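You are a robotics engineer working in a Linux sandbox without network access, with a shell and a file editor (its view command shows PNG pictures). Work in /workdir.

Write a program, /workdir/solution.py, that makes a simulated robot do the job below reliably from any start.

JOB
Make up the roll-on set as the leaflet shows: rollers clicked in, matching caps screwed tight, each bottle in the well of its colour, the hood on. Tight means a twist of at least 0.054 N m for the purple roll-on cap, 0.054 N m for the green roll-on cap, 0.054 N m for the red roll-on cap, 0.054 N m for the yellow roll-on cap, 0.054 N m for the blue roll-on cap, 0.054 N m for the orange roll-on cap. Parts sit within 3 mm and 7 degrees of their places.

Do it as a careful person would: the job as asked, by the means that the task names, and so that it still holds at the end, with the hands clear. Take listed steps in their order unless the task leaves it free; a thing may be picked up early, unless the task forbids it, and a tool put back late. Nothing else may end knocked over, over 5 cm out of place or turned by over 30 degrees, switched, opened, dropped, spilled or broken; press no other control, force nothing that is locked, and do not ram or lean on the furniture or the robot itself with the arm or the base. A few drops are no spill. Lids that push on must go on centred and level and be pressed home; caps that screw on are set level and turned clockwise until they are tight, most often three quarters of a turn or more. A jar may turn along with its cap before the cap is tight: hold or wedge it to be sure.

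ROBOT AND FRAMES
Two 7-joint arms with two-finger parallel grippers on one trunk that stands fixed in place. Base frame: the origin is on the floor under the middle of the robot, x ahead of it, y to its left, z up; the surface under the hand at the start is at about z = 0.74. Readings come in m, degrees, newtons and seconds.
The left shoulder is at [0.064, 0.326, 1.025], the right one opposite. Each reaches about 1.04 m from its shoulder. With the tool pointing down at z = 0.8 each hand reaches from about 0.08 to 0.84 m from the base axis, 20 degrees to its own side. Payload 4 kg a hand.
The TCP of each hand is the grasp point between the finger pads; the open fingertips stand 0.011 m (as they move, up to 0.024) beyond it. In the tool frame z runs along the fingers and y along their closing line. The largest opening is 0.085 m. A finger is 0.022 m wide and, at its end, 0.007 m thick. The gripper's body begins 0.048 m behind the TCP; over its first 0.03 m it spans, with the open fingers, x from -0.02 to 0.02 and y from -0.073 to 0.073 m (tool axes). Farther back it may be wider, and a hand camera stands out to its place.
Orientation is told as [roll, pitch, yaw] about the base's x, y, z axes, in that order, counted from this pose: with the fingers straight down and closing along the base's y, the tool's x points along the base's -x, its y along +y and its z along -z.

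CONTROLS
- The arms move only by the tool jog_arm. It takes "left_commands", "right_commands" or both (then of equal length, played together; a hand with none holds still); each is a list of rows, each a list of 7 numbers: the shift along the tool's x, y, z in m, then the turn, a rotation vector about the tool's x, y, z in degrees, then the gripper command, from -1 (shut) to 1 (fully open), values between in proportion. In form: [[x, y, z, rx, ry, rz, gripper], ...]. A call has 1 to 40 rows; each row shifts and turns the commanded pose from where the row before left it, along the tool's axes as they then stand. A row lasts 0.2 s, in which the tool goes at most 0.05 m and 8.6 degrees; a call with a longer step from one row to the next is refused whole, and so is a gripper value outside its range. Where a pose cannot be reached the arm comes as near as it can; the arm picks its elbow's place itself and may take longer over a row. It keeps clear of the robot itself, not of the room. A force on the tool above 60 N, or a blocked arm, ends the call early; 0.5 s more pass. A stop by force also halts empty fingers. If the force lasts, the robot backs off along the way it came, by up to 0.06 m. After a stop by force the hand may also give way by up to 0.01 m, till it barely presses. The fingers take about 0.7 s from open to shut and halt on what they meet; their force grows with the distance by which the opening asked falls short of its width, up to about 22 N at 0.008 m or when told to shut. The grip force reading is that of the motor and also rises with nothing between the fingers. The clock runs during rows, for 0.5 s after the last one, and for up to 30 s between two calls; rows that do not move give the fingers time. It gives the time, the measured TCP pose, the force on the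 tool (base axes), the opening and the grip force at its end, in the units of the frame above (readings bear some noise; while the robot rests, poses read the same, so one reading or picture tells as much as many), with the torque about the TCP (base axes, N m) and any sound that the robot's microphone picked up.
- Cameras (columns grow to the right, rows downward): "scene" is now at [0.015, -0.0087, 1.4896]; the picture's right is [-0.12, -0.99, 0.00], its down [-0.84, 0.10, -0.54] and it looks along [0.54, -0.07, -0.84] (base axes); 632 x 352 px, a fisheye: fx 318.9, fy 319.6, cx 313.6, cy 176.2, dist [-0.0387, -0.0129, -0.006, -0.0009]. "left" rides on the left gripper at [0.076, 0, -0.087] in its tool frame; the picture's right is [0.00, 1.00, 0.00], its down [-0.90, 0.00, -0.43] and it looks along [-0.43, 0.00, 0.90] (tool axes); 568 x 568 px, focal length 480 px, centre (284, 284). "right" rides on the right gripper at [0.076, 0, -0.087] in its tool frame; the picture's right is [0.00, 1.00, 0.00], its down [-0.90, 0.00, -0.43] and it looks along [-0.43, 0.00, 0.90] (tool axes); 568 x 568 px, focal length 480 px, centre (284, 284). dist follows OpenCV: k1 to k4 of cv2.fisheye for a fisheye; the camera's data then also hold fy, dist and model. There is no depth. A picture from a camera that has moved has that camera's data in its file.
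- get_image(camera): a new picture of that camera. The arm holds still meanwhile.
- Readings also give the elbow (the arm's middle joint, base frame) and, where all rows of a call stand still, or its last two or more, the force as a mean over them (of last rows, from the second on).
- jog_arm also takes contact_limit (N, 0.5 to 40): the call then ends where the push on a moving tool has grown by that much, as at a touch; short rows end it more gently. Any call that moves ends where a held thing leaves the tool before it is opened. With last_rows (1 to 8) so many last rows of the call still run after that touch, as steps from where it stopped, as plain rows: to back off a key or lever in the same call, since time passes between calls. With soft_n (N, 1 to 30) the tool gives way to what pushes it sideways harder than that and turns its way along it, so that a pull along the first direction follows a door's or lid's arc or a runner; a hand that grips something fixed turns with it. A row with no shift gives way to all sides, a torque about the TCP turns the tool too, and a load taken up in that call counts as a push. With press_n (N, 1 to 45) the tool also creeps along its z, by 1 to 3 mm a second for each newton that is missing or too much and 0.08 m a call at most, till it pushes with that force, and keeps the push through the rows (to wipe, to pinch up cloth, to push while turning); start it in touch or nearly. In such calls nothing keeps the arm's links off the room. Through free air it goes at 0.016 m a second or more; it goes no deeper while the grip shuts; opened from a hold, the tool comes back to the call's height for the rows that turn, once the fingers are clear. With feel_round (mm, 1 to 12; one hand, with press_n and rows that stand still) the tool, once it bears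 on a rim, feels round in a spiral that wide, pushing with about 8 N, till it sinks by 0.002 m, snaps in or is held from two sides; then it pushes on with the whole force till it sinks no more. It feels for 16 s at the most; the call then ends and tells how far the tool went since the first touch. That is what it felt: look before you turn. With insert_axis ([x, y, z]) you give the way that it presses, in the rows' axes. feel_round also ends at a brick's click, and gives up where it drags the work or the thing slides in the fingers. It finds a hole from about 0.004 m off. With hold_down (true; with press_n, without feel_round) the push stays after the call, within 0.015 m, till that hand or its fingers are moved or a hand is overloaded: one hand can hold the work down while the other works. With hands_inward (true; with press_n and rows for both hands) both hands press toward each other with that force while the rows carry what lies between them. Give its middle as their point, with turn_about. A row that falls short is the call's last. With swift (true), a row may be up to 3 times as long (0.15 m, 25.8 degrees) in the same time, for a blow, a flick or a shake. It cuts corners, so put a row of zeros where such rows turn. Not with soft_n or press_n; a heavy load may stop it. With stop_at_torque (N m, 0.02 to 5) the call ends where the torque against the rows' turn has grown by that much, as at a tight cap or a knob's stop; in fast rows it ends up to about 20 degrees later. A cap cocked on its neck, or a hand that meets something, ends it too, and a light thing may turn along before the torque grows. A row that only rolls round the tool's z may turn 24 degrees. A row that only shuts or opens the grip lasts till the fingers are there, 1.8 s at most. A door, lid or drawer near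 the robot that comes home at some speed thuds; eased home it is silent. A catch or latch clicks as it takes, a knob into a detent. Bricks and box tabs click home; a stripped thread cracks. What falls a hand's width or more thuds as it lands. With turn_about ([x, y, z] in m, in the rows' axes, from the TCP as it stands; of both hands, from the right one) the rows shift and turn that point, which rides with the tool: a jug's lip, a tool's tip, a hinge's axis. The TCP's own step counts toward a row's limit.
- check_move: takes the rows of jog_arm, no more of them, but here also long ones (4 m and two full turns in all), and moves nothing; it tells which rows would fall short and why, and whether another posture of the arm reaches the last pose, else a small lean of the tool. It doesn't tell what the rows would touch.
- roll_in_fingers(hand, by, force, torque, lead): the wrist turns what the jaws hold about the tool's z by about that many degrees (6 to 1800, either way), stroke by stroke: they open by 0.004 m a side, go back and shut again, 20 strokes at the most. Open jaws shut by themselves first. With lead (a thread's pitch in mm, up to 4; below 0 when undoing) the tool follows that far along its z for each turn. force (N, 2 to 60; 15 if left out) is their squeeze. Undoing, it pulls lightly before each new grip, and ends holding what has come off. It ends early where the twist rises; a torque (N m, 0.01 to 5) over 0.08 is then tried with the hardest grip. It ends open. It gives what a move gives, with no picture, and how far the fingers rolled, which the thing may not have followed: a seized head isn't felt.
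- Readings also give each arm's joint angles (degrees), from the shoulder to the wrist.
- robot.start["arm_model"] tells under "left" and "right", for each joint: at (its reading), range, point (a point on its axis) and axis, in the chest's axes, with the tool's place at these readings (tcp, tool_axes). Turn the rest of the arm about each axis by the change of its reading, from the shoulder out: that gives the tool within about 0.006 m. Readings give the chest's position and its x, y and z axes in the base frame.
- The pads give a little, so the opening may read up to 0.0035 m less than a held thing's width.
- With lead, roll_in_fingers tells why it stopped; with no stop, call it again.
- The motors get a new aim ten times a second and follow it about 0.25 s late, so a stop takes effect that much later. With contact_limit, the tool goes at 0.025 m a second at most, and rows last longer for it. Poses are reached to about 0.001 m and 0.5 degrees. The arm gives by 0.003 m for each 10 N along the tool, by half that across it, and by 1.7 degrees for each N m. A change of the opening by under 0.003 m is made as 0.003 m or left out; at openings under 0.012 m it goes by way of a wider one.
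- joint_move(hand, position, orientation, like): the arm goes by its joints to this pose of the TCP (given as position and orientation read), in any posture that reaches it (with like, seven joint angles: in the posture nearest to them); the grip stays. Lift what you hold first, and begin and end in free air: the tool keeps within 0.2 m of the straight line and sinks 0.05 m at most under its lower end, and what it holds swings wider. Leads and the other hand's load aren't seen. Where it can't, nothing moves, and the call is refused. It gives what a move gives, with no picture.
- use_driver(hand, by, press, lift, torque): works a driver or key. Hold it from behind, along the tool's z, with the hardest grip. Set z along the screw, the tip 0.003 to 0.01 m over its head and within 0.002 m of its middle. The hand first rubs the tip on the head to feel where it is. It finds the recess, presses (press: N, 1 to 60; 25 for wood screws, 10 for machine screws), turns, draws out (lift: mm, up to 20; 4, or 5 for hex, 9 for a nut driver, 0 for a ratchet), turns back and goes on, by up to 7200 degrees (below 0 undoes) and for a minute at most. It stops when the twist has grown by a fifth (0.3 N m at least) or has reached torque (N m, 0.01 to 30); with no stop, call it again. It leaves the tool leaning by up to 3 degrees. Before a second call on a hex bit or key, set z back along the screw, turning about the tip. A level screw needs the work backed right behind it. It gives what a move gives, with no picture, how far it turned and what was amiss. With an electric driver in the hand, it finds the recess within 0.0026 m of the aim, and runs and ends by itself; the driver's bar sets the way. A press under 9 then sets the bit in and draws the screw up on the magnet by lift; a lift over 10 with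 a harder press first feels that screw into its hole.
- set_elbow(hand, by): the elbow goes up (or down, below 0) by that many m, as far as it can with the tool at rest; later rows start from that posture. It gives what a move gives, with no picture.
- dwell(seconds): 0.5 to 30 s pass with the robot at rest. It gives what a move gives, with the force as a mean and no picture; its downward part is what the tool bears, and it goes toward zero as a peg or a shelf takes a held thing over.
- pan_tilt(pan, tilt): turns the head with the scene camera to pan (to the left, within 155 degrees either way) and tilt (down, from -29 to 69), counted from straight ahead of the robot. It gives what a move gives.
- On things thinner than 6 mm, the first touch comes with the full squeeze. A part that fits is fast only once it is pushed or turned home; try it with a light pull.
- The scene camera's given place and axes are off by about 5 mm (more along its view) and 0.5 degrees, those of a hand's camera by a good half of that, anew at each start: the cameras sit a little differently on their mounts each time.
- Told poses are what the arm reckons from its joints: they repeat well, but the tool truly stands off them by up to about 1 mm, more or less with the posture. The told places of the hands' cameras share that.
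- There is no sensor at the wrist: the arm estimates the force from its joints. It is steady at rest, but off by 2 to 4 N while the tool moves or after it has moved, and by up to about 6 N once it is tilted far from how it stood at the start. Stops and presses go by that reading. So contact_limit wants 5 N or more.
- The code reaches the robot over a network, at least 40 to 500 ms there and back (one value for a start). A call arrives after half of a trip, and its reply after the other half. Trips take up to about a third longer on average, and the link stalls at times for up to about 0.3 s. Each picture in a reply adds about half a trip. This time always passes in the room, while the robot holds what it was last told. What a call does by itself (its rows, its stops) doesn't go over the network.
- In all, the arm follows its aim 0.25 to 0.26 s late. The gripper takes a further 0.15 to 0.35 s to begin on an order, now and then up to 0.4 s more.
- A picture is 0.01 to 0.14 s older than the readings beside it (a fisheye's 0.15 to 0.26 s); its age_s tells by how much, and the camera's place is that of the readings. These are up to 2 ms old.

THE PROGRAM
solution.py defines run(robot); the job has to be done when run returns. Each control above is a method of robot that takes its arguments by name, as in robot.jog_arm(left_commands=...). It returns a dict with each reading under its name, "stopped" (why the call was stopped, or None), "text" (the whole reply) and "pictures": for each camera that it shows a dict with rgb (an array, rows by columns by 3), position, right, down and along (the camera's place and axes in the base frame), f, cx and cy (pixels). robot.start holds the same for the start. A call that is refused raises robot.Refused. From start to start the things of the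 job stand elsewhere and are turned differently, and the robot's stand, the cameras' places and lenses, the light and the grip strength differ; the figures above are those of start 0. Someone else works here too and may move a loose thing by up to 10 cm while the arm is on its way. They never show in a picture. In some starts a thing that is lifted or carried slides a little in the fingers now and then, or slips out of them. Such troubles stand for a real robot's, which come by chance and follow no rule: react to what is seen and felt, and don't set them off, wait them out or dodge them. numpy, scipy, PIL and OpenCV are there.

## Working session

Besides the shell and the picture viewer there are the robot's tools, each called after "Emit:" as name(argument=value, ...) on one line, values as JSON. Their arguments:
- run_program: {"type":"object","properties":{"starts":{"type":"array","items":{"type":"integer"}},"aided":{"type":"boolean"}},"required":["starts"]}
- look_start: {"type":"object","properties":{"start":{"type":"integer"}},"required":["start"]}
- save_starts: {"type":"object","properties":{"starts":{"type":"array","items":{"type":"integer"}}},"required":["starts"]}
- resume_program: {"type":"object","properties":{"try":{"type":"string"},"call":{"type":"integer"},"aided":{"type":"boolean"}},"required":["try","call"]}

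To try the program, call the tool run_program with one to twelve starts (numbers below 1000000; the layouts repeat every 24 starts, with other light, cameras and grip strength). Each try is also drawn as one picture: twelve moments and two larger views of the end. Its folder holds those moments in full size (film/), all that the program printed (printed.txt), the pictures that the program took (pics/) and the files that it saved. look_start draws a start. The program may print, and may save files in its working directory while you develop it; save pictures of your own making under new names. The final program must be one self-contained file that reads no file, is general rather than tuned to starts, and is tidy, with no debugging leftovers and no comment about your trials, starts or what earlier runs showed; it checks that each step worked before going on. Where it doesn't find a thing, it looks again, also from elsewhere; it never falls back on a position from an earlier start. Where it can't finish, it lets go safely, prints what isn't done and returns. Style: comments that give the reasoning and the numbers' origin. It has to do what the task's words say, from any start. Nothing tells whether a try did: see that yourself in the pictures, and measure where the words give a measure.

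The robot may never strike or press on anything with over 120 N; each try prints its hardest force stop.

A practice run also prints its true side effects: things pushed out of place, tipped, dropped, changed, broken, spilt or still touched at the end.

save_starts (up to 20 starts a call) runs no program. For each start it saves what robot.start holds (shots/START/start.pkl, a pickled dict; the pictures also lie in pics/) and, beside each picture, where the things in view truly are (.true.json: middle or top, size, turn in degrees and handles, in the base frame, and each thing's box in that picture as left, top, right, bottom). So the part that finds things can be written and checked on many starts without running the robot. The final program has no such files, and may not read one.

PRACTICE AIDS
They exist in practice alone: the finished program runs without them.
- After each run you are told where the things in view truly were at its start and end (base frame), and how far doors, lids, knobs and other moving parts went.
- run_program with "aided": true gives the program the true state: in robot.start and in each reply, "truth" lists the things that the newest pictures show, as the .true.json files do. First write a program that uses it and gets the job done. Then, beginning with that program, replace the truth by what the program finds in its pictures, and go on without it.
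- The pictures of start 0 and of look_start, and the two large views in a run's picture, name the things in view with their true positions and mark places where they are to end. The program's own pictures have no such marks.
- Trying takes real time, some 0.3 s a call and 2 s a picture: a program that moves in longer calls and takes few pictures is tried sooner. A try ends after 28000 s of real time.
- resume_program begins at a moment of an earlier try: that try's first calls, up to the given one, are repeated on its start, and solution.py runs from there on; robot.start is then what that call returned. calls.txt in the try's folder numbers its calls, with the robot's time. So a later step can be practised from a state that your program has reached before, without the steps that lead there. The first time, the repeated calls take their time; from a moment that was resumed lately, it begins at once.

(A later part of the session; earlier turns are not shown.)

Emit:
run_program(starts=[66,67,68,69,70,71], aided=false)

```text
start 66: the program ran to its end; ended at 3112 s after 1465 calls; force stops 0; side effects: none; picture: runs/034_start66/film.png
truly, at the start (base frame, m): dark wooden plinth middle [0.623, -0.004, 0.747], turned -90.0 degrees; bamboo well block middle [0.52, 0.001, 0.755], turned -88.0 degrees; purple lavender roll-on bottle middle [0.814, 0.288, 0.771], turned -45.0 degrees; green tea tree roll-on bottle middle [0.681, 0.005, 0.771], turned 21.0 degrees; red rosehip roll-on bottle middle [0.489, 0.184, 0.771], turned -125.0 degrees; yellow chamomile roll-on bottle middle [0.709, 0.182, 0.771], turned -134.0 degrees; blue juniper roll-on bottle middle [0.682, 0.254, 0.771], turned -49.0 degrees; orange neroli roll-on bottle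 middle [0.818, 0.208, 0.771], turned -76.0 degrees; clear display hood middle [0.745, -0.014, 0.794], turned -88.0 degrees; white roller insert middle [0.458, -0.259, 0.746], turned 170.0 degrees; white roller insert middle [0.747, -0.167, 0.746], turned 74.0 degrees; white roller insert middle [0.496, -0.305, 0.746], turned 105.0 degrees; white roller insert middle [0.745, -0.267, 0.746], turned 64.0 degrees; white roller insert middle [0.709, -0.154, 0.746], turned 103.0 degrees; white roller insert middle [0.516, -0.345, 0.746], turned 170.0 degrees; purple roll-on cap middle [0.404, -0.158, 0.75], turned -32.0 degrees
truly, at the end (base frame, m): dark wooden plinth middle [0.622, -0.004, 0.747], turned -89.0 degrees; bamboo well block middle [0.622, -0.004, 0.762], turned -89.0 degrees; purple lavender roll-on bottle middle [0.621, 0.084, 0.788], turned -45.0 degrees; green tea tree roll-on bottle middle [0.622, 0.048, 0.788], turned 101.0 degrees; red rosehip roll-on bottle middle [0.621, 0.013, 0.788], turned -28.0 degrees; blue juniper roll-on bottle middle [0.623, -0.057, 0.788], turned 29.0 degrees; orange neroli roll-on bottle middle [0.623, -0.092, 0.788], turned -8.0 degrees; clear display hood middle [0.623, -0.004, 0.808], turned -89.0 degrees; purple roll-on cap middle [0.621, 0.084, 0.822], turned 180.0 degrees; green roll-on cap middle [0.622, 0.048, 0.822], turned -171.0 degrees; red roll-on cap middle [0.621, 0.013, 0.822], turned 178.0 degrees; yellow roll-on cap middle [0.622, -0.021, 0.822], turned 180.0 degrees; blue roll-on cap middle [0.623, -0.057, 0.822], turned -14.0 degrees; orange roll-on cap middle [0.623, -0.092, 0.822], turned 178.0 degrees; white neck ring middle [0.545, -0.445, 0.756], turned -90.0 degrees; ring rest middle [0.545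, -0.445, 0.748], turned -90.0 degrees
the roller slipped out of the fingers; looking again
the orange cap is not where it was; looking again

start 67: the program ran to its end; ended at 2805 s after 1302 calls; force stops 0; side effects: none; picture: runs/034_start67/film.png
truly, at the start (base frame, m): dark wooden plinth middle [0.625, 0.01, 0.747], turned -90.0 degrees; bamboo well block middle [0.467, 0.053, 0.755], turned -16.0 degrees; purple lavender roll-on bottle middle [0.555, 0.204, 0.771], turned -75.0 degrees; green tea tree roll-on bottle middle [0.371, 0.208, 0.771], turned 77.0 degrees; red rosehip roll-on bottle middle [0.559, 0.28, 0.771], turned 141.0 degrees; yellow chamomile roll-on bottle middle [0.697, 0.169, 0.771], turned 29.0 degrees; blue juniper roll-on bottle middle [0.393, 0.146, 0.771], turned -123.0 degrees; orange neroli roll-on bottle middle [0.435, 0.2, 0.771], turned 67.0 degrees; clear display hood middle [0.717, -0.02, 0.794], turned -100.0 degrees; white roller insert middle [0.742, -0.229, 0.746], turned 80.0 degrees; white roller insert middle [0.594, -0.308, 0.746], turned 164.0 degrees; white roller insert middle [0.712, -0.198, 0.746], turned 105.0 degrees; white roller insert middle [0.561, -0.039, 0.746], turned 146.0 degrees; white roller insert middle [0.518, -0.342, 0.746], turned -114.0 degrees; purple roll-on cap middle [0.477, -0.209, 0.75], turned 178.0 degrees; green roll-on cap middle [0.437, 0.309, 0.75], turned 132.0 degrees
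truly, at the end (base frame, m): dark wooden plinth middle [0.624, 0.008, 0.747], turned -91.0 degrees; bamboo well block middle [0.624, 0.007, 0.762], turned -91.0 degrees; yellow chamomile roll-on bottle middle [0.624, -0.011, 0.788], turned 124.0 degrees; blue juniper roll-on bottle middle [0.623, -0.045, 0.788], turned -21.0 degrees; orange neroli roll-on bottle middle [0.622, -0.08, 0.788], turned 152.0 degrees; clear display hood middle [0.624, 0.007, 0.808], turned 89.0 degrees; yellow roll-on cap middle [0.624, -0.011, 0.822], turned 175.0 degrees; blue roll-on cap middle [0.623, -0.045, 0.822], turned 169.0 degrees; orange roll-on cap middle [0.622, -0.08, 0.822], turned 177.0 degrees; black spray button middle [0.522, -0.52, 0.746], turned -90.0 degrees; white neck ring middle [0.545, -0.395, 0.756], turned -90.0 degrees; tall gold cap middle [0.545, -0.58, 0.757], turned -90.0 degrees; ring rest middle [0.545, -0.395, 0.748], turned -90.0 degrees; purple scent flask middle [0.6, -0.48, 0.779], turned -90.0 degrees; pump holder middle [0.64, -0.568, 0.772], turned -90.0 degrees

start 68: the program ran to its end; ended at 3195 s after 1399 calls; force stops 0; side effects: none; picture: runs/034_start68/film.png
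truly, at the start (base frame, m): dark wooden plinth middle [0.604, -0.026, 0.747], turned -90.0 degrees; bamboo well block middle [0.335, -0.078, 0.755], turned 84.0 degrees; purple lavender roll-on bottle middle [0.591, 0.233, 0.771], turned 8.0 degrees; green tea tree roll-on bottle middle [0.493, 0.068, 0.771], turned 140.0 degrees; red rosehip roll-on bottle middle [0.667, 0.306, 0.771], turned 37.0 degrees; yellow chamomile roll-on bottle middle [0.474, -0.158, 0.771], turned -5.0 degrees; blue juniper roll-on bottle middle [0.731, 0.273, 0.771], turned -69.0 degrees; orange neroli roll-on bottle middle [0.373, 0.189, 0.771], turned 174.0 degrees; clear display hood middle [0.755, -0.046, 0.794], turned -88.0 degrees; white roller insert middle [0.662, -0.101, 0.746], turned -175.0 degrees; white roller insert middle [0.678, 0.094, 0.746], turned 63.0 degrees; white roller insert middle [0.493, -0.383, 0.746], turned 115.0 degrees; white roller insert middle [0.54, 0.004, 0.746], turned 36.0 degrees; white roller insert middle [0.675, -0.172, 0.746], turned -54.0 degrees; white roller insert middle [0.613, -0.346, 0.746], turned -3.0 degrees; purple roll-on cap middle [0.433, -0.146, 0.75], turned -106.0 degrees
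truly, at the end (base frame, m): dark wooden plinth middle [0.604, -0.025, 0.747], turned -90.0 degrees; bamboo well block middle [0.605, -0.025, 0.762], turned -89.0 degrees; yellow chamomile roll-on bottle middle [0.604, -0.043, 0.788], turned 80.0 degrees; blue juniper roll-on bottle middle [0.605, -0.078, 0.788], turned 12.0 degrees; orange neroli roll-on bottle middle [0.606, -0.112, 0.788], turned -100.0 degrees; clear display hood middle [0.604, -0.026, 0.808], turned -89.0 degrees; red roll-on cap middle [0.604, -0.008, 0.822], turned -179.0 degrees; yellow roll-on cap middle [0.604, -0.043, 0.822], turned 176.0 degrees; blue roll-on cap middle [0.605, -0.078, 0.822], turned 176.0 degrees; orange roll-on cap middle [0.606, -0.112, 0.822], turned 167.0 degrees; white neck ring middle [0.545, -0.445, 0.756], turned -90.0 degrees; ring rest middle [0.545, -0.445, 0.748], turned -90.0 degrees; purple scent flask middle [0.6, -0.53, 0.779], turned -90.0 degrees; tall gold cap middle [0.545, -0.63, 0.757], turned -90.0 degrees; purple tester lipstick middle [0.622, 0.636, 0.777], turned -98.0 degrees; pump holder middle [0.64, -0.618, 0.772], turned -90.0 degrees
the fingers did not get the roller; looking again

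start 69: the program ran to its end; ended at 3067 s after 1426 calls; force stops 0; side effects: none; picture: runs/034_start69/film.png
truly, at the start (base frame, m): dark wooden plinth middle [0.605, -0.106, 0.747], turned -89.0 degrees; bamboo well block middle [0.527, -0.013, 0.755], turned 85.0 degrees; purple lavender roll-on bottle middle [0.596, 0.049, 0.771], turned -13.0 degrees; green tea tree roll-on bottle middle [0.407, -0.035, 0.771], turned -34.0 degrees; red rosehip roll-on bottle middle [0.617, 0.117, 0.771], turned -89.0 degrees; yellow chamomile roll-on bottle middle [0.389, 0.029, 0.771], turned -19.0 degrees; blue juniper roll-on bottle middle [0.775, 0.198, 0.771], turned 91.0 degrees; orange neroli roll-on bottle middle [0.672, 0.075, 0.771], turned -175.0 degrees; clear display hood middle [0.711, -0.095, 0.794], turned 81.0 degrees; white roller insert middle [0.494, -0.193, 0.746], turned -126.0 degrees; white roller insert middle [0.74, -0.252, 0.746], turned 138.0 degrees; white roller insert middle [0.393, -0.108, 0.746], turned -35.0 degrees; white roller insert middle [0.745, -0.315, 0.746], turned 99.0 degrees; white roller insert middle [0.521, -0.289, 0.746], turned -90.0 degrees; purple roll-on cap middle [0.528, -0.352, 0.75], turned 14.0 degrees; green roll-on cap middle [0.684, 0.141, 0.75], turned 116.0 degrees
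truly, at the end (base frame, m): dark wooden plinth middle [0.602, -0.108, 0.747], turned -90.0 degrees; bamboo well block middle [0.602, -0.109, 0.762], turned -90.0 degrees; yellow chamomile roll-on bottle middle [0.602, -0.126, 0.788], turned 70.0 degrees; blue juniper roll-on bottle middle [0.602, -0.161, 0.788], turned 44.0 degrees; orange neroli roll-on bottle middle [0.603, -0.197, 0.788], turned -82.0 degrees; clear display hood middle [0.602, -0.108, 0.808], turned 90.0 degrees; yellow roll-on cap middle [0.602, -0.126, 0.822], turned 166.0 degrees; blue roll-on cap middle [0.602, -0.161, 0.822], turned 168.0 degrees; orange roll-on cap middle [0.603, -0.197, 0.822], turned 178.0 degrees; white neck ring middle [0.545, -0.495, 0.756], turned -90.0 degrees; ring rest middle [0.545, -0.495, 0.748], turned -90.0 degrees; purple scent flask middle [0.6, -0.58, 0.779], turned -90.0 degrees; tall gold cap middle [0.545, -0.68, 0.757], turned -90.0 degrees; gold collar middle [0.625, -0.498, 0.747], turned -90.0 degrees; purple tester lipstick middle [0.622, 0.586, 0.777], turned -98.0 degrees; roller holder middle [0.625, -0.315, 0.747], turned -90.0 degrees
the fingers did not get the block; looking again

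start 70: the program ran to its end; ended at 3156 s after 1359 calls; force stops 0; side effects: none; picture: runs/034_start70/film.png
truly, at the start (base frame, m): dark wooden plinth middle [0.675, -0.04, 0.747], turned -90.0 degrees; bamboo well block middle [0.482, 0.019, 0.755], turned -152.0 degrees; purple lavender roll-on bottle middle [0.424, 0.172, 0.771], turned -168.0 degrees; green tea tree roll-on bottle middle [0.556, -0.19, 0.771], turned -126.0 degrees; red rosehip roll-on bottle middle [0.493, 0.153, 0.771], turned 144.0 degrees; yellow chamomile roll-on bottle middle [0.624, 0.111, 0.771], turned 22.0 degrees; blue juniper roll-on bottle middle [0.723, 0.152, 0.771], turned 114.0 degrees; orange neroli roll-on bottle middle [0.802, 0.189, 0.771], turned 104.0 degrees; clear display hood middle [0.79, -0.003, 0.794], turned -87.0 degrees; white roller insert middle [0.567, -0.075, 0.746], turned 4.0 degrees; white roller insert middle [0.554, -0.125, 0.746], turned 79.0 degrees; white roller insert middle [0.765, -0.229, 0.746], turned 68.0 degrees; white roller insert middle [0.697, -0.351, 0.746], turned -53.0 degrees; white roller insert middle [0.435, -0.191, 0.746], turned -29.0 degrees; white roller insert middle [0.734, -0.03, 0.746], turned 6.0 degrees; purple roll-on cap middle [0.707, -0.401, 0.75], turned -166.0 degrees
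truly, at the end (base frame, m): dark wooden plinth middle [0.676, -0.04, 0.747], turned -90.0 degrees; bamboo well block middle [0.676, -0.04, 0.762], turned -90.0 degrees; purple lavender roll-on bottle middle [0.675, 0.047, 0.788], turned -71.0 degrees; green tea tree roll-on bottle middle [0.675, 0.012, 0.788], turned -35.0 degrees; red rosehip roll-on bottle middle [0.675, -0.023, 0.788], turned -129.0 degrees; yellow chamomile roll-on bottle middle [0.675, -0.058, 0.788], turned 25.0 degrees; orange neroli roll-on bottle middle [0.677, -0.128, 0.788], turned 36.0 degrees; clear display hood middle [0.677, -0.041, 0.808], turned -90.0 degrees; purple roll-on cap middle [0.675, 0.047, 0.822], turned 179.0 degrees; green roll-on cap middle [0.675, 0.012, 0.822], turned -178.0 degrees; red roll-on cap middle [0.675, -0.023, 0.822], turned 178.0 degrees; yellow roll-on cap middle [0.675, -0.058, 0.822], turned 178.0 degrees; blue roll-on cap middle [0.676, -0.093, 0.822], turned -167.0 degrees; orange roll-on cap middle [0.677, -0.128, 0.822], turned -172.0 degrees; ring rest middle [0.595, -0.445, 0.748], turned -90.0 degrees; tall gold cap middle [0.595, -0.63, 0.757], turned -90.0 degrees

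start 71: the program ran to its end; ended at 2513 s after 1283 calls; force stops 0; side effects: none; picture: runs/034_start71/film.png
truly, at the start (base frame, m): dark wooden plinth middle [0.659, -0.088, 0.747], turned -84.0 degrees; bamboo well block middle [0.454, -0.052, 0.755], turned -11.0 degrees; purple lavender roll-on bottle middle [0.594, 0.144, 0.771], turned -108.0 degrees; green tea tree roll-on bottle middle [0.498, 0.275, 0.771], turned 39.0 degrees; red rosehip roll-on bottle middle [0.708, 0.202, 0.771], turned 99.0 degrees; yellow chamomile roll-on bottle middle [0.641, 0.117, 0.771], turned -98.0 degrees; blue juniper roll-on bottle middle [0.699, 0.252, 0.771], turned 117.0 degrees; orange neroli roll-on bottle middle [0.424, 0.196, 0.771], turned 142.0 degrees; clear display hood middle [0.803, -0.084, 0.794], turned -92.0 degrees; white roller insert middle [0.701, -0.231, 0.746], turned 95.0 degrees; white roller insert middle [0.527, -0.264, 0.746], turned 116.0 degrees; white roller insert middle [0.731, -0.15, 0.746], turned 80.0 degrees; white roller insert middle [0.61, -0.369, 0.746], turned 93.0 degrees; white roller insert middle [0.784, -0.235, 0.746], turned -131.0 degrees; white roller insert middle [0.576, -0.22, 0.746], turned 95.0 degrees; purple roll-on cap middle [0.581, -0.432, 0.75], turned 15.0 degrees
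truly, at the end (base frame, m): dark wooden plinth middle [0.662, -0.087, 0.747], turned -84.0 degrees; bamboo well block middle [0.662, -0.086, 0.762], turned -84.0 degrees; yellow chamomile roll-on bottle middle [0.663, -0.104, 0.788], turned -72.0 degrees; blue juniper roll-on bottle middle [0.668, -0.139, 0.788], turned 59.0 degrees; orange neroli roll-on bottle middle [0.672, -0.174, 0.788], turned -120.0 degrees; clear display hood middle [0.662, -0.087, 0.808], turned 97.0 degrees; yellow roll-on cap middle [0.663, -0.104, 0.822], turned -173.0 degrees; blue roll-on cap middle [0.668, -0.139, 0.822], turned -176.0 degrees; orange roll-on cap middle [0.672, -0.174, 0.822], turned -169.0 degrees; ring rest middle [0.595, -0.495, 0.748], turned -90.0 degrees; purple scent flask middle [0.65, -0.58, 0.779], turned -90.0 degrees; tall gold cap middle [0.595, -0.68, 0.757], turned -90.0 degrees
```

```bash
cd /workdir; ls runs/034_start66 | head; ls runs/034_start66/film; ls runs/034_start66/pics | tail -4; grep -n roll_in runs/034_start66/calls.txt | cut -c1-220; for k in 66 67 68 69 70 71; do echo $k $(grep -c roll_in runs/034_start$k/calls.txt) $(cat runs/034_start$k/printed.txt | tr '\n' '|'); done
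```

```text
calls.txt
film
film.png
pics
printed.txt
solution.py
00_0s.png
01_62s.png
02_149s.png
03_277s.png
04_432s.png
05_665s.png
06_1015s.png
07_1275s.png
08_1571s.png
09_1938s.png
10_2697s.png
11_3112s.png
981_right.json
981_right.png
983_right.json
983_right.png
1155:1155 2163.8 s roll_in_fingers
1156:1156 2202.2 s roll_in_fingers
1157:1157 2213.8 s roll_in_fingers
1204:1204 2317.4 s roll_in_fingers
1205:1205 2356.4 s roll_in_fingers
1206:1206 2368.2 s roll_in_fingers
1252:1252 2469.7 s roll_in_fingers
1253:1253 2507.6 s roll_in_fingers
1254:1254 2519.5 s roll_in_fingers
1255:1255 2531.2 s roll_in_fingers
1309:1309 2657.8 s roll_in_fingers
1310:1310 2696.5 s roll_in_fingers
1311:1311 2708.2 s roll_in_fingers
1356:1356 2800.1 s roll_in_fingers
1357:1357 2839.5 s roll_in_fingers
1358:1358 2850.8 s roll_in_fingers
1405:1405 2949.6 s roll_in_fingers
1406:1406 2988.7 s roll_in_fingers
1407:1407 3000.5 s roll_in_fingers
66 19 the roller slipped out of the fingers; looking again|the orange cap is not where it was; looking again|
67 18
68 19 the fingers did not get the roller; looking again|
69 19 the fingers did not get the block; looking again|
70 18
71 19
```

View /workdir/runs/034_start66/film.png

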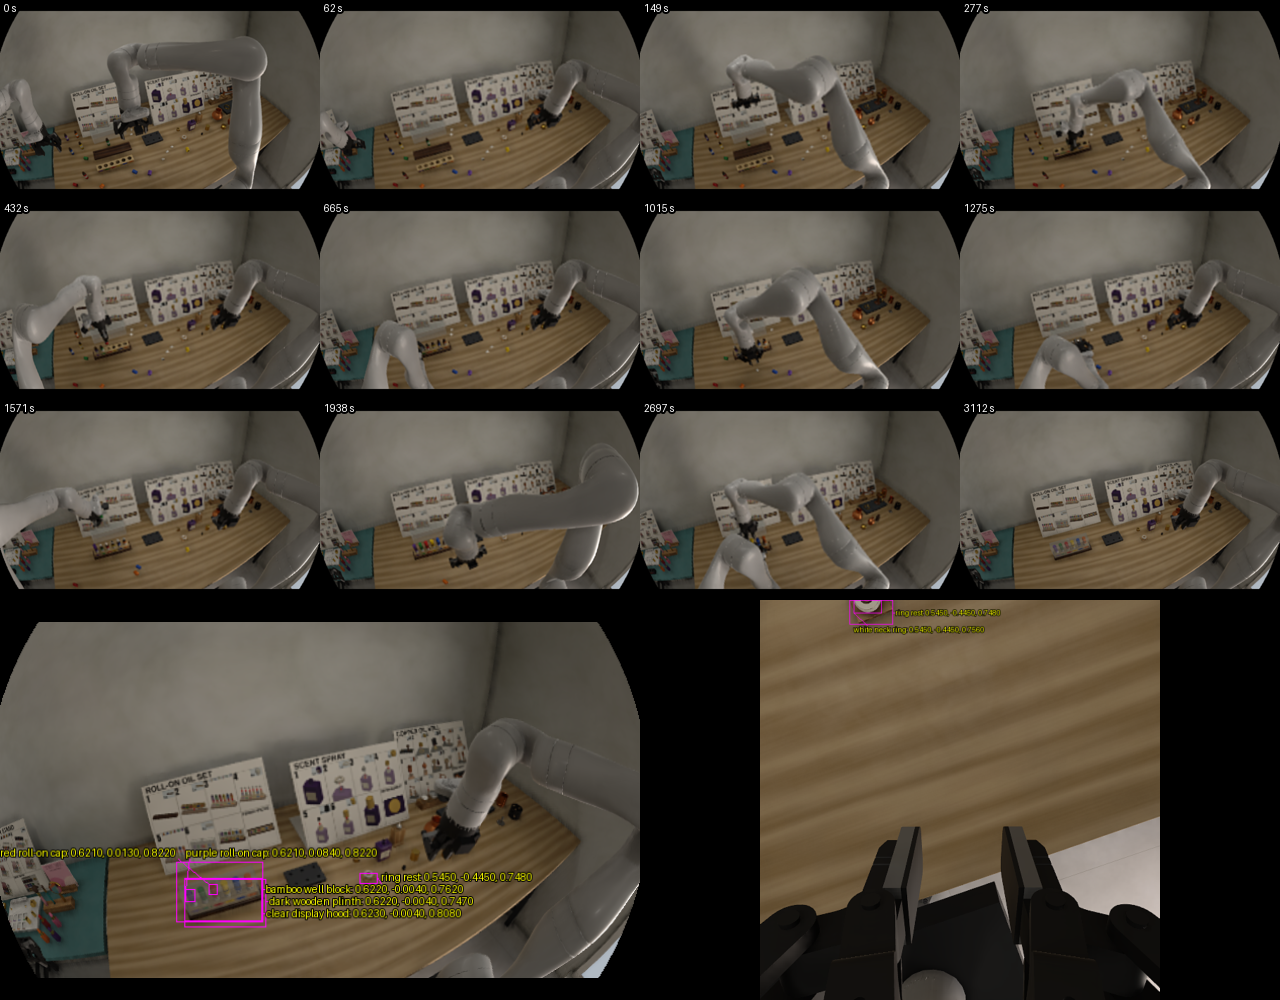

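```bash
cd /workdir; cat > /tmp/last.py <<'E'
import glob,sys,os,cv2,numpy as np
ims=[]
for d in sys.argv[1:]:
    fs=sorted(glob.glob(f'/workdir/runs/{d}/pics/*.png'),key=lambda f:int(os.path.basename(f).split('_')[0]))
    im=cv2.imread(fs[-6])[60:400]; cv2.putText(im,d,(5,20),0,0.7,(0,255,255),2); ims.append(im)
ims+=[0*ims[0]]*(-len(ims)%3)
cv2.imwrite('/tmp/m.png',np.vstack([np.hstack(ims[i:i+3]) for i in range(0,len(ims),3)]))
E
python /tmp/last.py 033_start6{0,1,2,3,4,5} 034_start{66,67,68,69,70,71}
```

```text
(no output)
```

View /tmp/m.png

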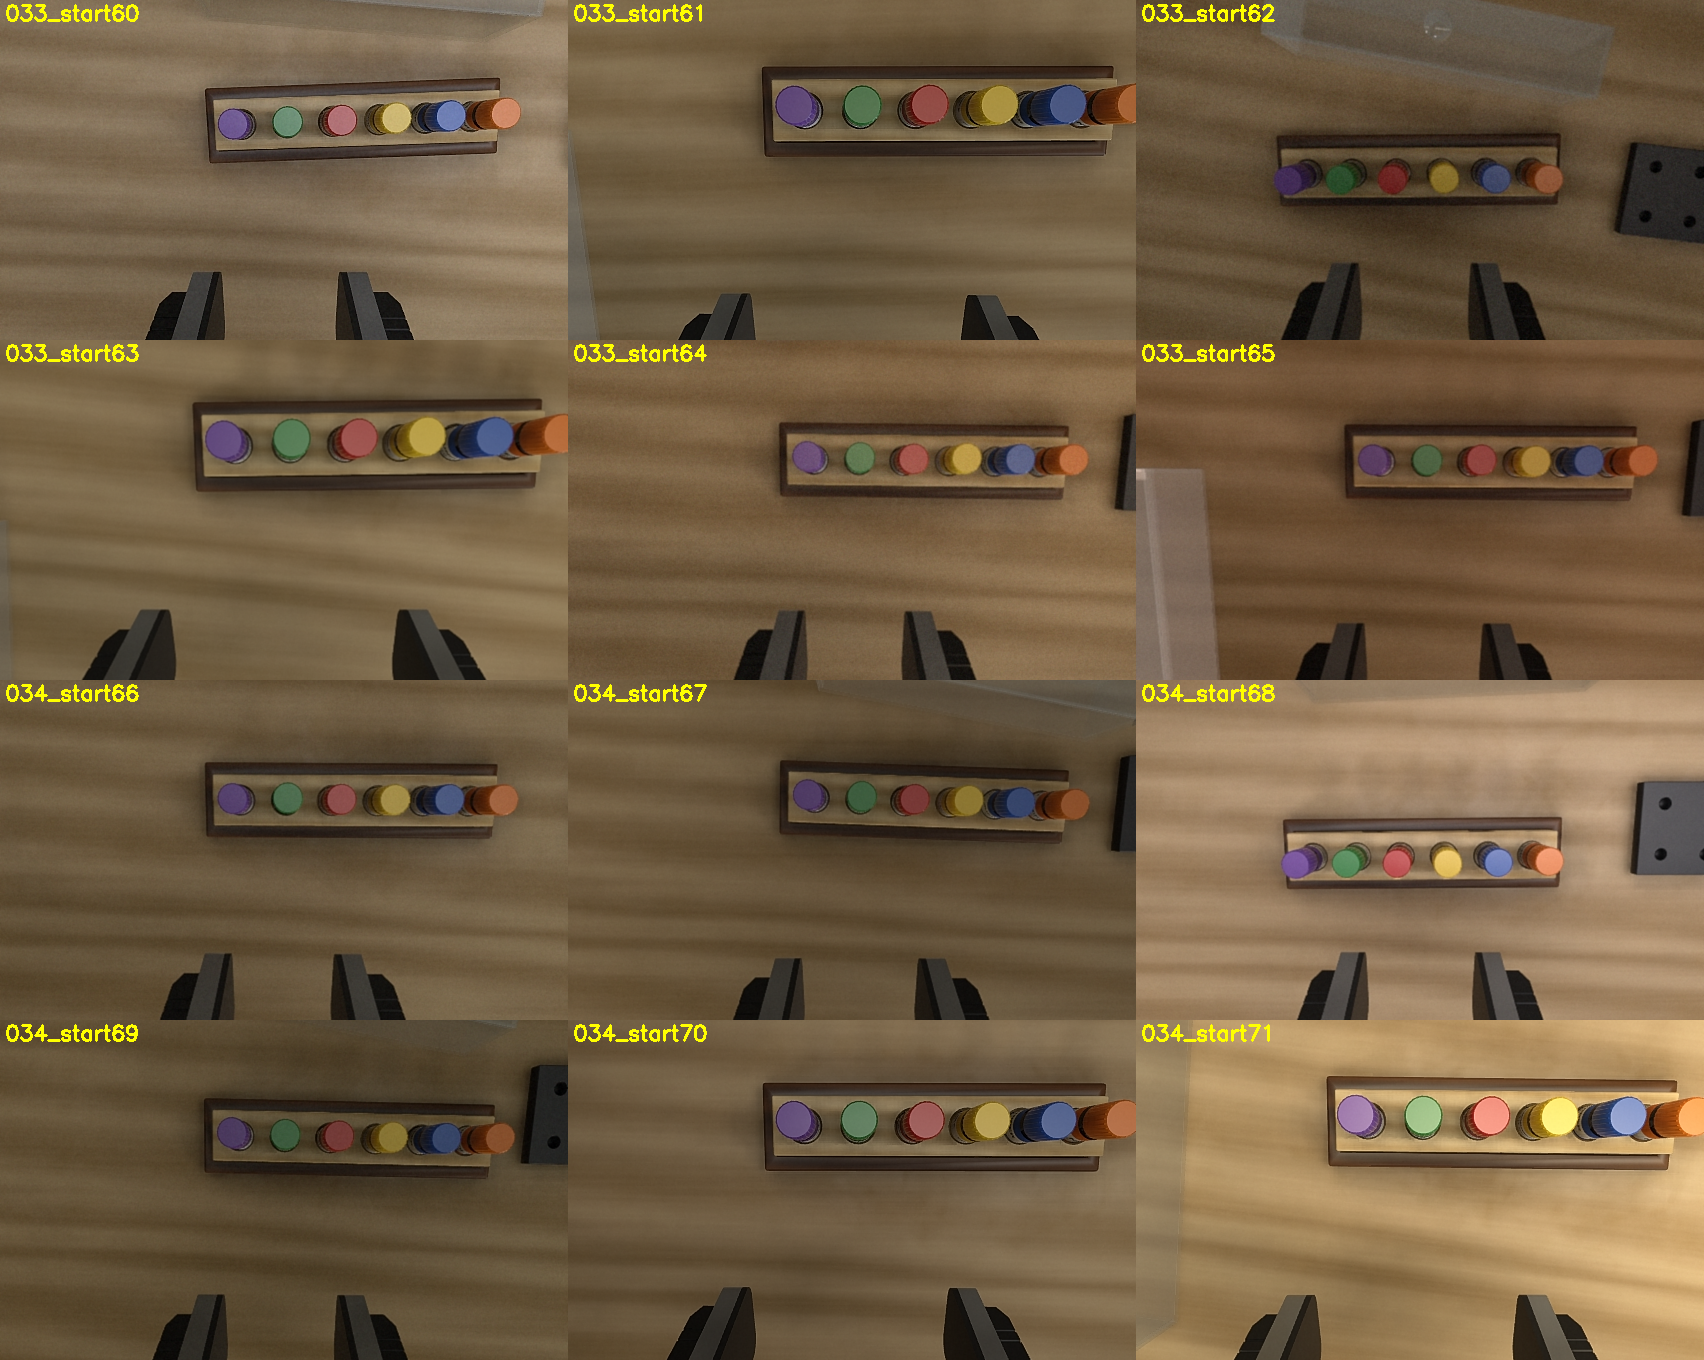

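Emit:
run_program(starts=[72,73,74,75,76,77], aided=false)

```text
start 72: the program ran to its end; ended at 2641 s after 1274 calls; force stops 0; side effects: none; picture: runs/035_start72/film.png
truly, at the start (base frame, m): dark wooden plinth middle [0.635, 0.033, 0.747], turned -80.0 degrees; bamboo well block middle [0.381, -0.014, 0.755], turned 92.0 degrees; purple lavender roll-on bottle middle [0.491, 0.045, 0.771], turned -160.0 degrees; green tea tree roll-on bottle middle [0.746, 0.183, 0.771], turned 131.0 degrees; red rosehip roll-on bottle middle [0.657, 0.281, 0.771], turned -136.0 degrees; yellow chamomile roll-on bottle middle [0.559, -0.008, 0.771], turned -81.0 degrees; blue juniper roll-on bottle middle [0.515, 0.149, 0.771], turned 110.0 degrees; orange neroli roll-on bottle middle [0.714, 0.243, 0.771], turned 38.0 degrees; clear display hood middle [0.748, 0.01, 0.794], turned -94.0 degrees; white roller insert middle [0.764, -0.155, 0.747], turned 47.0 degrees; white roller insert middle [0.674, -0.119, 0.746], turned -174.0 degrees; white roller insert middle [0.609, -0.114, 0.746], turned 29.0 degrees; white roller insert middle [0.784, -0.239, 0.746], turned 87.0 degrees; purple roll-on cap middle [0.457, -0.225, 0.75], turned 156.0 degrees; green roll-on cap middle [0.627, 0.221, 0.75], turned -141.0 degrees; red roll-on cap middle [0.497, 0.312, 0.75], turned -44.0 degrees
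truly, at the end (base frame, m): dark wooden plinth middle [0.637, 0.033, 0.747], turned -80.0 degrees; bamboo well block middle [0.638, 0.033, 0.762], turned -80.0 degrees; yellow chamomile roll-on bottle middle [0.64, 0.016, 0.788], turned 18.0 degrees; blue juniper roll-on bottle middle [0.646, -0.018, 0.788], turned -154.0 degrees; orange neroli roll-on bottle middle [0.653, -0.053, 0.788], turned 133.0 degrees; clear display hood middle [0.637, 0.033, 0.808], turned -80.0 degrees; red roll-on cap middle [0.634, 0.05, 0.822], turned -177.0 degrees; yellow roll-on cap middle [0.64, 0.016, 0.822], turned -169.0 degrees; blue roll-on cap middle [0.646, -0.018, 0.822], turned -174.0 degrees; orange roll-on cap middle [0.653, -0.053, 0.822], turned -176.0 degrees; black spray button middle [0.522, -0.52, 0.746], turned -90.0 degrees; white neck ring middle [0.545, -0.395, 0.756], turned -90.0 degrees; tall gold cap middle [0.545, -0.58, 0.757], turned -90.0 degrees; ring rest middle [0.545, -0.395, 0.748], turned -90.0 degrees; purple scent flask middle [0.6, -0.48, 0.779], turned -90.0 degrees; silver spray pump middle [0.64, -0.568, 0.789], turned -90.0 degrees

start 73: the program ran to its end; ended at 2692 s after 1331 calls; force stops 0; side effects: none; picture: runs/035_start73/film.png
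truly, at the start (base frame, m): dark wooden plinth middle [0.7, -0.075, 0.747], turned -92.0 degrees; bamboo well block middle [0.576, 0.002, 0.755], turned 89.0 degrees; purple lavender roll-on bottle middle [0.603, 0.142, 0.771], turned 79.0 degrees; green tea tree roll-on bottle middle [0.465, 0.119, 0.771], turned 58.0 degrees; red rosehip roll-on bottle middle [0.729, 0.137, 0.771], turned 123.0 degrees; yellow chamomile roll-on bottle middle [0.487, 0.05, 0.771], turned -125.0 degrees; blue juniper roll-on bottle middle [0.65, 0.227, 0.771], turned -28.0 degrees; orange neroli roll-on bottle middle [0.616, 0.313, 0.771], turned -132.0 degrees; clear display hood middle [0.789, -0.021, 0.794], turned -90.0 degrees; white roller insert middle [0.573, -0.157, 0.746], turned 108.0 degrees; white roller insert middle [0.568, -0.319, 0.746], turned 30.0 degrees; white roller insert middle [0.545, -0.219, 0.746], turned 145.0 degrees; white roller insert middle [0.619, -0.281, 0.746], turned -94.0 degrees; white roller insert middle [0.762, -0.275, 0.746], turned -50.0 degrees; white roller insert middle [0.509, -0.123, 0.746], turned 146.0 degrees; purple roll-on cap middle [0.59, -0.203, 0.75], turned 139.0 degrees
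truly, at the end (base frame, m): dark wooden plinth middle [0.701, -0.076, 0.747], turned -92.0 degrees; bamboo well block middle [0.701, -0.075, 0.762], turned -91.0 degrees; yellow chamomile roll-on bottle middle [0.7, -0.093, 0.788], turned -24.0 degrees; blue juniper roll-on bottle middle [0.699, -0.128, 0.788], turned -33.0 degrees; orange neroli roll-on bottle middle [0.699, -0.162, 0.788], turned -126.0 degrees; clear display hood middle [0.7, -0.076, 0.808], turned -91.0 degrees; yellow roll-on cap middle [0.7, -0.093, 0.822], turned 175.0 degrees; blue roll-on cap middle [0.699, -0.128, 0.822], turned 171.0 degrees; orange roll-on cap middle [0.699, -0.162, 0.822], turned -167.0 degrees; ring rest middle [0.595, -0.445, 0.748], turned -90.0 degrees; tall gold cap middle [0.595, -0.63, 0.757], turned -90.0 degrees; purple scent flask middle [0.65, -0.53, 0.779], turned -90.0 degrees

start 74: the program ran to its end; ended at 2465 s after 1221 calls; force stops 0; side effects: none; picture: runs/035_start74/film.png
truly, at the start (base frame, m): dark wooden plinth middle [0.675, -0.04, 0.747], turned -90.0 degrees; bamboo well block middle [0.605, 0.019, 0.755], turned -91.0 degrees; purple lavender roll-on bottle middle [0.711, 0.113, 0.771], turned -72.0 degrees; green tea tree roll-on bottle middle [0.653, 0.236, 0.771], turned 44.0 degrees; red rosehip roll-on bottle middle [0.577, 0.257, 0.771], turned 70.0 degrees; yellow chamomile roll-on bottle middle [0.673, 0.309, 0.771], turned -148.0 degrees; blue juniper roll-on bottle middle [0.582, 0.367, 0.771], turned 161.0 degrees; orange neroli roll-on bottle middle [0.61, 0.19, 0.771], turned -41.0 degrees; clear display hood middle [0.765, -0.054, 0.794], turned -100.0 degrees; white roller insert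 middle [0.699, -0.39, 0.746], turned 61.0 degrees; white roller insert middle [0.789, -0.25, 0.746], turned -86.0 degrees; white roller insert middle [0.508, -0.098, 0.746], turned -56.0 degrees; white roller insert middle [0.541, -0.266, 0.746], turned 107.0 degrees; white roller insert middle [0.593, -0.134, 0.746], turned -42.0 degrees; white roller insert middle [0.531, -0.152, 0.746], turned 170.0 degrees; purple roll-on cap middle [0.583, -0.332, 0.75], turned 18.0 degrees
truly, at the end (base frame, m): dark wooden plinth middle [0.676, -0.04, 0.747], turned -90.0 degrees; bamboo well block middle [0.675, -0.04, 0.762], turned -89.0 degrees; red rosehip roll-on bottle middle [0.675, -0.022, 0.788], turned 167.0 degrees; yellow chamomile roll-on bottle middle [0.675, -0.057, 0.788], turned 153.0 degrees; blue juniper roll-on bottle middle [0.676, -0.092, 0.788], turned 100.0 degrees; orange neroli roll-on bottle middle [0.677, -0.127, 0.788], turned -146.0 degrees; clear display hood middle [0.676, -0.04, 0.808], turned -89.0 degrees; yellow roll-on cap middle [0.675, -0.057, 0.822], turned -178.0 degrees; blue roll-on cap middle [0.676, -0.092, 0.822], turned -170.0 degrees; orange roll-on cap middle [0.677, -0.127, 0.822], turned -178.0 degrees; ring rest middle [0.595, -0.445, 0.748], turned -90.0 degrees; tall gold cap middle [0.595, -0.63, 0.757], turned -90.0 degrees; purple scent flask middle [0.65, -0.53, 0.779], turned -90.0 degrees

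start 75: the program ran to its end; ended at 2772 s after 1389 calls; force stops 0; side effects: none; picture: runs/035_start75/film.png
truly, at the start (base frame, m): dark wooden plinth middle [0.641, -0.084, 0.747], turned -79.0 degrees; bamboo well block middle [0.539, -0.087, 0.755], turned -87.0 degrees; purple lavender roll-on bottle middle [0.368, -0.074, 0.771], turned -47.0 degrees; green tea tree roll-on bottle middle [0.509, 0.167, 0.771], turned 168.0 degrees; red rosehip roll-on bottle middle [0.589, 0.187, 0.771], turned 16.0 degrees; yellow chamomile roll-on bottle middle [0.648, 0.114, 0.771], turned 118.0 degrees; blue juniper roll-on bottle middle [0.55, 0.055, 0.771], turned -49.0 degrees; orange neroli roll-on bottle middle [0.476, -0.04, 0.771], turned 123.0 degrees; clear display hood middle [0.75, -0.08, 0.794], turned -93.0 degrees; white roller insert middle [0.757, -0.283, 0.746], turned 41.0 degrees; white roller insert middle [0.534, -0.256, 0.746], turned -123.0 degrees; white roller insert middle [0.433, -0.21, 0.746], turned -79.0 degrees; white roller insert middle [0.476, -0.191, 0.746], turned -44.0 degrees; white roller insert middle [0.726, -0.232, 0.746], turned -35.0 degrees; purple roll-on cap middle [0.664, -0.421, 0.75], turned -4.0 degrees; green roll-on cap middle [0.43, 0.188, 0.75], turned 28.0 degrees
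truly, at the end (base frame, m): dark wooden plinth middle [0.645, -0.083, 0.747], turned -80.0 degrees; bamboo well block middle [0.645, -0.083, 0.762], turned -80.0 degrees; purple lavender roll-on bottle middle [0.63, 0.002, 0.788], turned 64.0 degrees; yellow chamomile roll-on bottle middle [0.648, -0.101, 0.788], turned -138.0 degrees; blue juniper roll-on bottle middle [0.654, -0.135, 0.788], turned 45.0 degrees; orange neroli roll-on bottle middle [0.661, -0.17, 0.788], turned -137.0 degrees; clear display hood middle [0.646, -0.084, 0.808], turned 100.0 degrees; purple roll-on cap middle [0.63, 0.002, 0.822], turned -152.0 degrees; green roll-on cap middle [0.635, -0.032, 0.822], turned -171.0 degrees; red roll-on cap middle [0.642, -0.067, 0.822], turned -159.0 degrees; yellow roll-on cap middle [0.648, -0.101, 0.822], turned -174.0 degrees; blue roll-on cap middle [0.654, -0.135, 0.822], turned -173.0 degrees; orange roll-on cap middle [0.661, -0.17, 0.822], turned -146.0 degrees; ring rest middle [0.545, -0.495, 0.748], turned -90.0 degrees; purple scent flask middle [0.6, -0.58, 0.779], turned -90.0 degrees; tall gold cap middle [0.545, -0.68, 0.757], turned -90.0 degrees
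the fingers did not get the roller; looking again

start 76: the program ran to its end; ended at 2789 s after 1310 calls; force stops 0; side effects: none; picture: runs/035_start76/film.png
truly, at the start (base frame, m): dark wooden plinth middle [0.605, -0.086, 0.747], turned -88.0 degrees; bamboo well block middle [0.395, -0.168, 0.755], turned 2.0 degrees; purple lavender roll-on bottle middle [0.619, 0.159, 0.771], turned 136.0 degrees; green tea tree roll-on bottle middle [0.374, -0.058, 0.771], turned 89.0 degrees; red rosehip roll-on bottle middle [0.623, 0.282, 0.771], turned 73.0 degrees; yellow chamomile roll-on bottle middle [0.632, 0.062, 0.771], turned 67.0 degrees; blue juniper roll-on bottle middle [0.652, 0.204, 0.771], turned -118.0 degrees; orange neroli roll-on bottle middle [0.529, -0.028, 0.771], turned 85.0 degrees; clear display hood middle [0.744, -0.092, 0.794], turned -87.0 degrees; white roller insert middle [0.465, -0.25, 0.746], turned -154.0 degrees; white roller insert middle [0.668, -0.221, 0.747], turned -153.0 degrees; white roller insert middle [0.681, -0.15, 0.746], turned 22.0 degrees; white roller insert middle [0.77, -0.285, 0.746], turned -160.0 degrees; white roller insert middle [0.523, -0.216, 0.746], turned 164.0 degrees; white roller insert middle [0.674, -0.075, 0.746], turned 118.0 degrees; purple roll-on cap middle [0.482, -0.29, 0.75], turned 84.0 degrees
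truly, at the end (base frame, m): dark wooden plinth middle [0.603, -0.086, 0.747], turned -88.0 degrees; bamboo well block middle [0.603, -0.086, 0.762], turned -88.0 degrees; yellow chamomile roll-on bottle middle [0.603, -0.104, 0.788], turned 149.0 degrees; blue juniper roll-on bottle middle [0.605, -0.138, 0.788], turned -164.0 degrees; orange neroli roll-on bottle middle [0.606, -0.174, 0.788], turned 172.0 degrees; clear display hood middle [0.603, -0.086, 0.808], turned -88.0 degrees; purple roll-on cap middle [0.6, 0.001, 0.822], turned -178.0 degrees; yellow roll-on cap middle [0.603, -0.104, 0.822], turned 175.0 degrees; blue roll-on cap middle [0.605, -0.138, 0.822], turned -164.0 degrees; orange roll-on cap middle [0.606, -0.174, 0.822], turned -166.0 degrees; ring rest middle [0.545, -0.495, 0.748], turned -90.0 degrees; purple scent flask middle [0.6, -0.58, 0.779], turned -90.0 degrees; purple tester lipstick middle [0.622, 0.586, 0.777], turned -98.0 degrees; gold collar middle [0.625, -0.498, 0.747], turned -90.0 degrees; roller holder middle [0.625, -0.315, 0.747], turned -90.0 degrees

start 77: the program ran to its end; ended at 2478 s after 1270 calls; force stops 0; side effects: none; picture: runs/035_start77/film.png
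truly, at the start (base frame, m): dark wooden plinth middle [0.629, 0.002, 0.747], turned -90.0 degrees; bamboo well block middle [0.426, 0.034, 0.755], turned 175.0 degrees; purple lavender roll-on bottle middle [0.57, 0.381, 0.771], turned 156.0 degrees; green tea tree roll-on bottle middle [0.497, 0.285, 0.771], turned 10.0 degrees; red rosehip roll-on bottle middle [0.6, 0.157, 0.771], turned 57.0 degrees; yellow chamomile roll-on bottle middle [0.65, 0.215, 0.771], turned -163.0 degrees; blue juniper roll-on bottle middle [0.412, 0.206, 0.771], turned 173.0 degrees; orange neroli roll-on bottle middle [0.622, 0.279, 0.771], turned 101.0 degrees; clear display hood middle [0.736, -0.02, 0.794], turned -81.0 degrees; white roller insert middle [0.685, -0.305, 0.746], turned 99.0 degrees; white roller insert middle [0.451, -0.134, 0.746], turned 149.0 degrees; white roller insert middle [0.543, -0.037, 0.746], turned -112.0 degrees; white roller insert middle [0.654, -0.342, 0.746], turned 54.0 degrees; white roller insert middle [0.697, -0.196, 0.746], turned 27.0 degrees; purple roll-on cap middle [0.535, -0.099, 0.75], turned -96.0 degrees; green roll-on cap middle [0.611, 0.405, 0.75], turned 89.0 degrees
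truly, at the end (base frame, m): dark wooden plinth middle [0.631, 0.002, 0.747], turned -90.0 degrees; bamboo well block middle [0.631, 0.002, 0.762], turned -90.0 degrees; purple lavender roll-on bottle middle [0.631, 0.089, 0.788], turned -112.0 degrees; green tea tree roll-on bottle middle [0.631, 0.054, 0.788], turned 102.0 degrees; red rosehip roll-on bottle middle [0.631, 0.019, 0.788], turned 146.0 degrees; yellow chamomile roll-on bottle middle [0.631, -0.016, 0.788], turned -78.0 degrees; orange neroli roll-on bottle middle [0.632, -0.087, 0.788], turned -169.0 degrees; clear display hood middle [0.632, 0.002, 0.808], turned -90.0 degrees; purple roll-on cap middle [0.631, 0.089, 0.822], turned -177.0 degrees; green roll-on cap middle [0.631, 0.054, 0.822], turned -176.0 degrees; red roll-on cap middle [0.631, 0.019, 0.822], turned 169.0 degrees; yellow roll-on cap middle [0.631, -0.016, 0.822], turned 175.0 degrees; blue roll-on cap middle [0.632, -0.051, 0.822], turned 178.0 degrees; orange roll-on cap middle [0.632, -0.087, 0.822], turned -177.0 degrees; white neck ring middle [0.545, -0.395, 0.756], turned -90.0 degrees; tall gold cap middle [0.545, -0.58, 0.757], turned -90.0 degrees
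```

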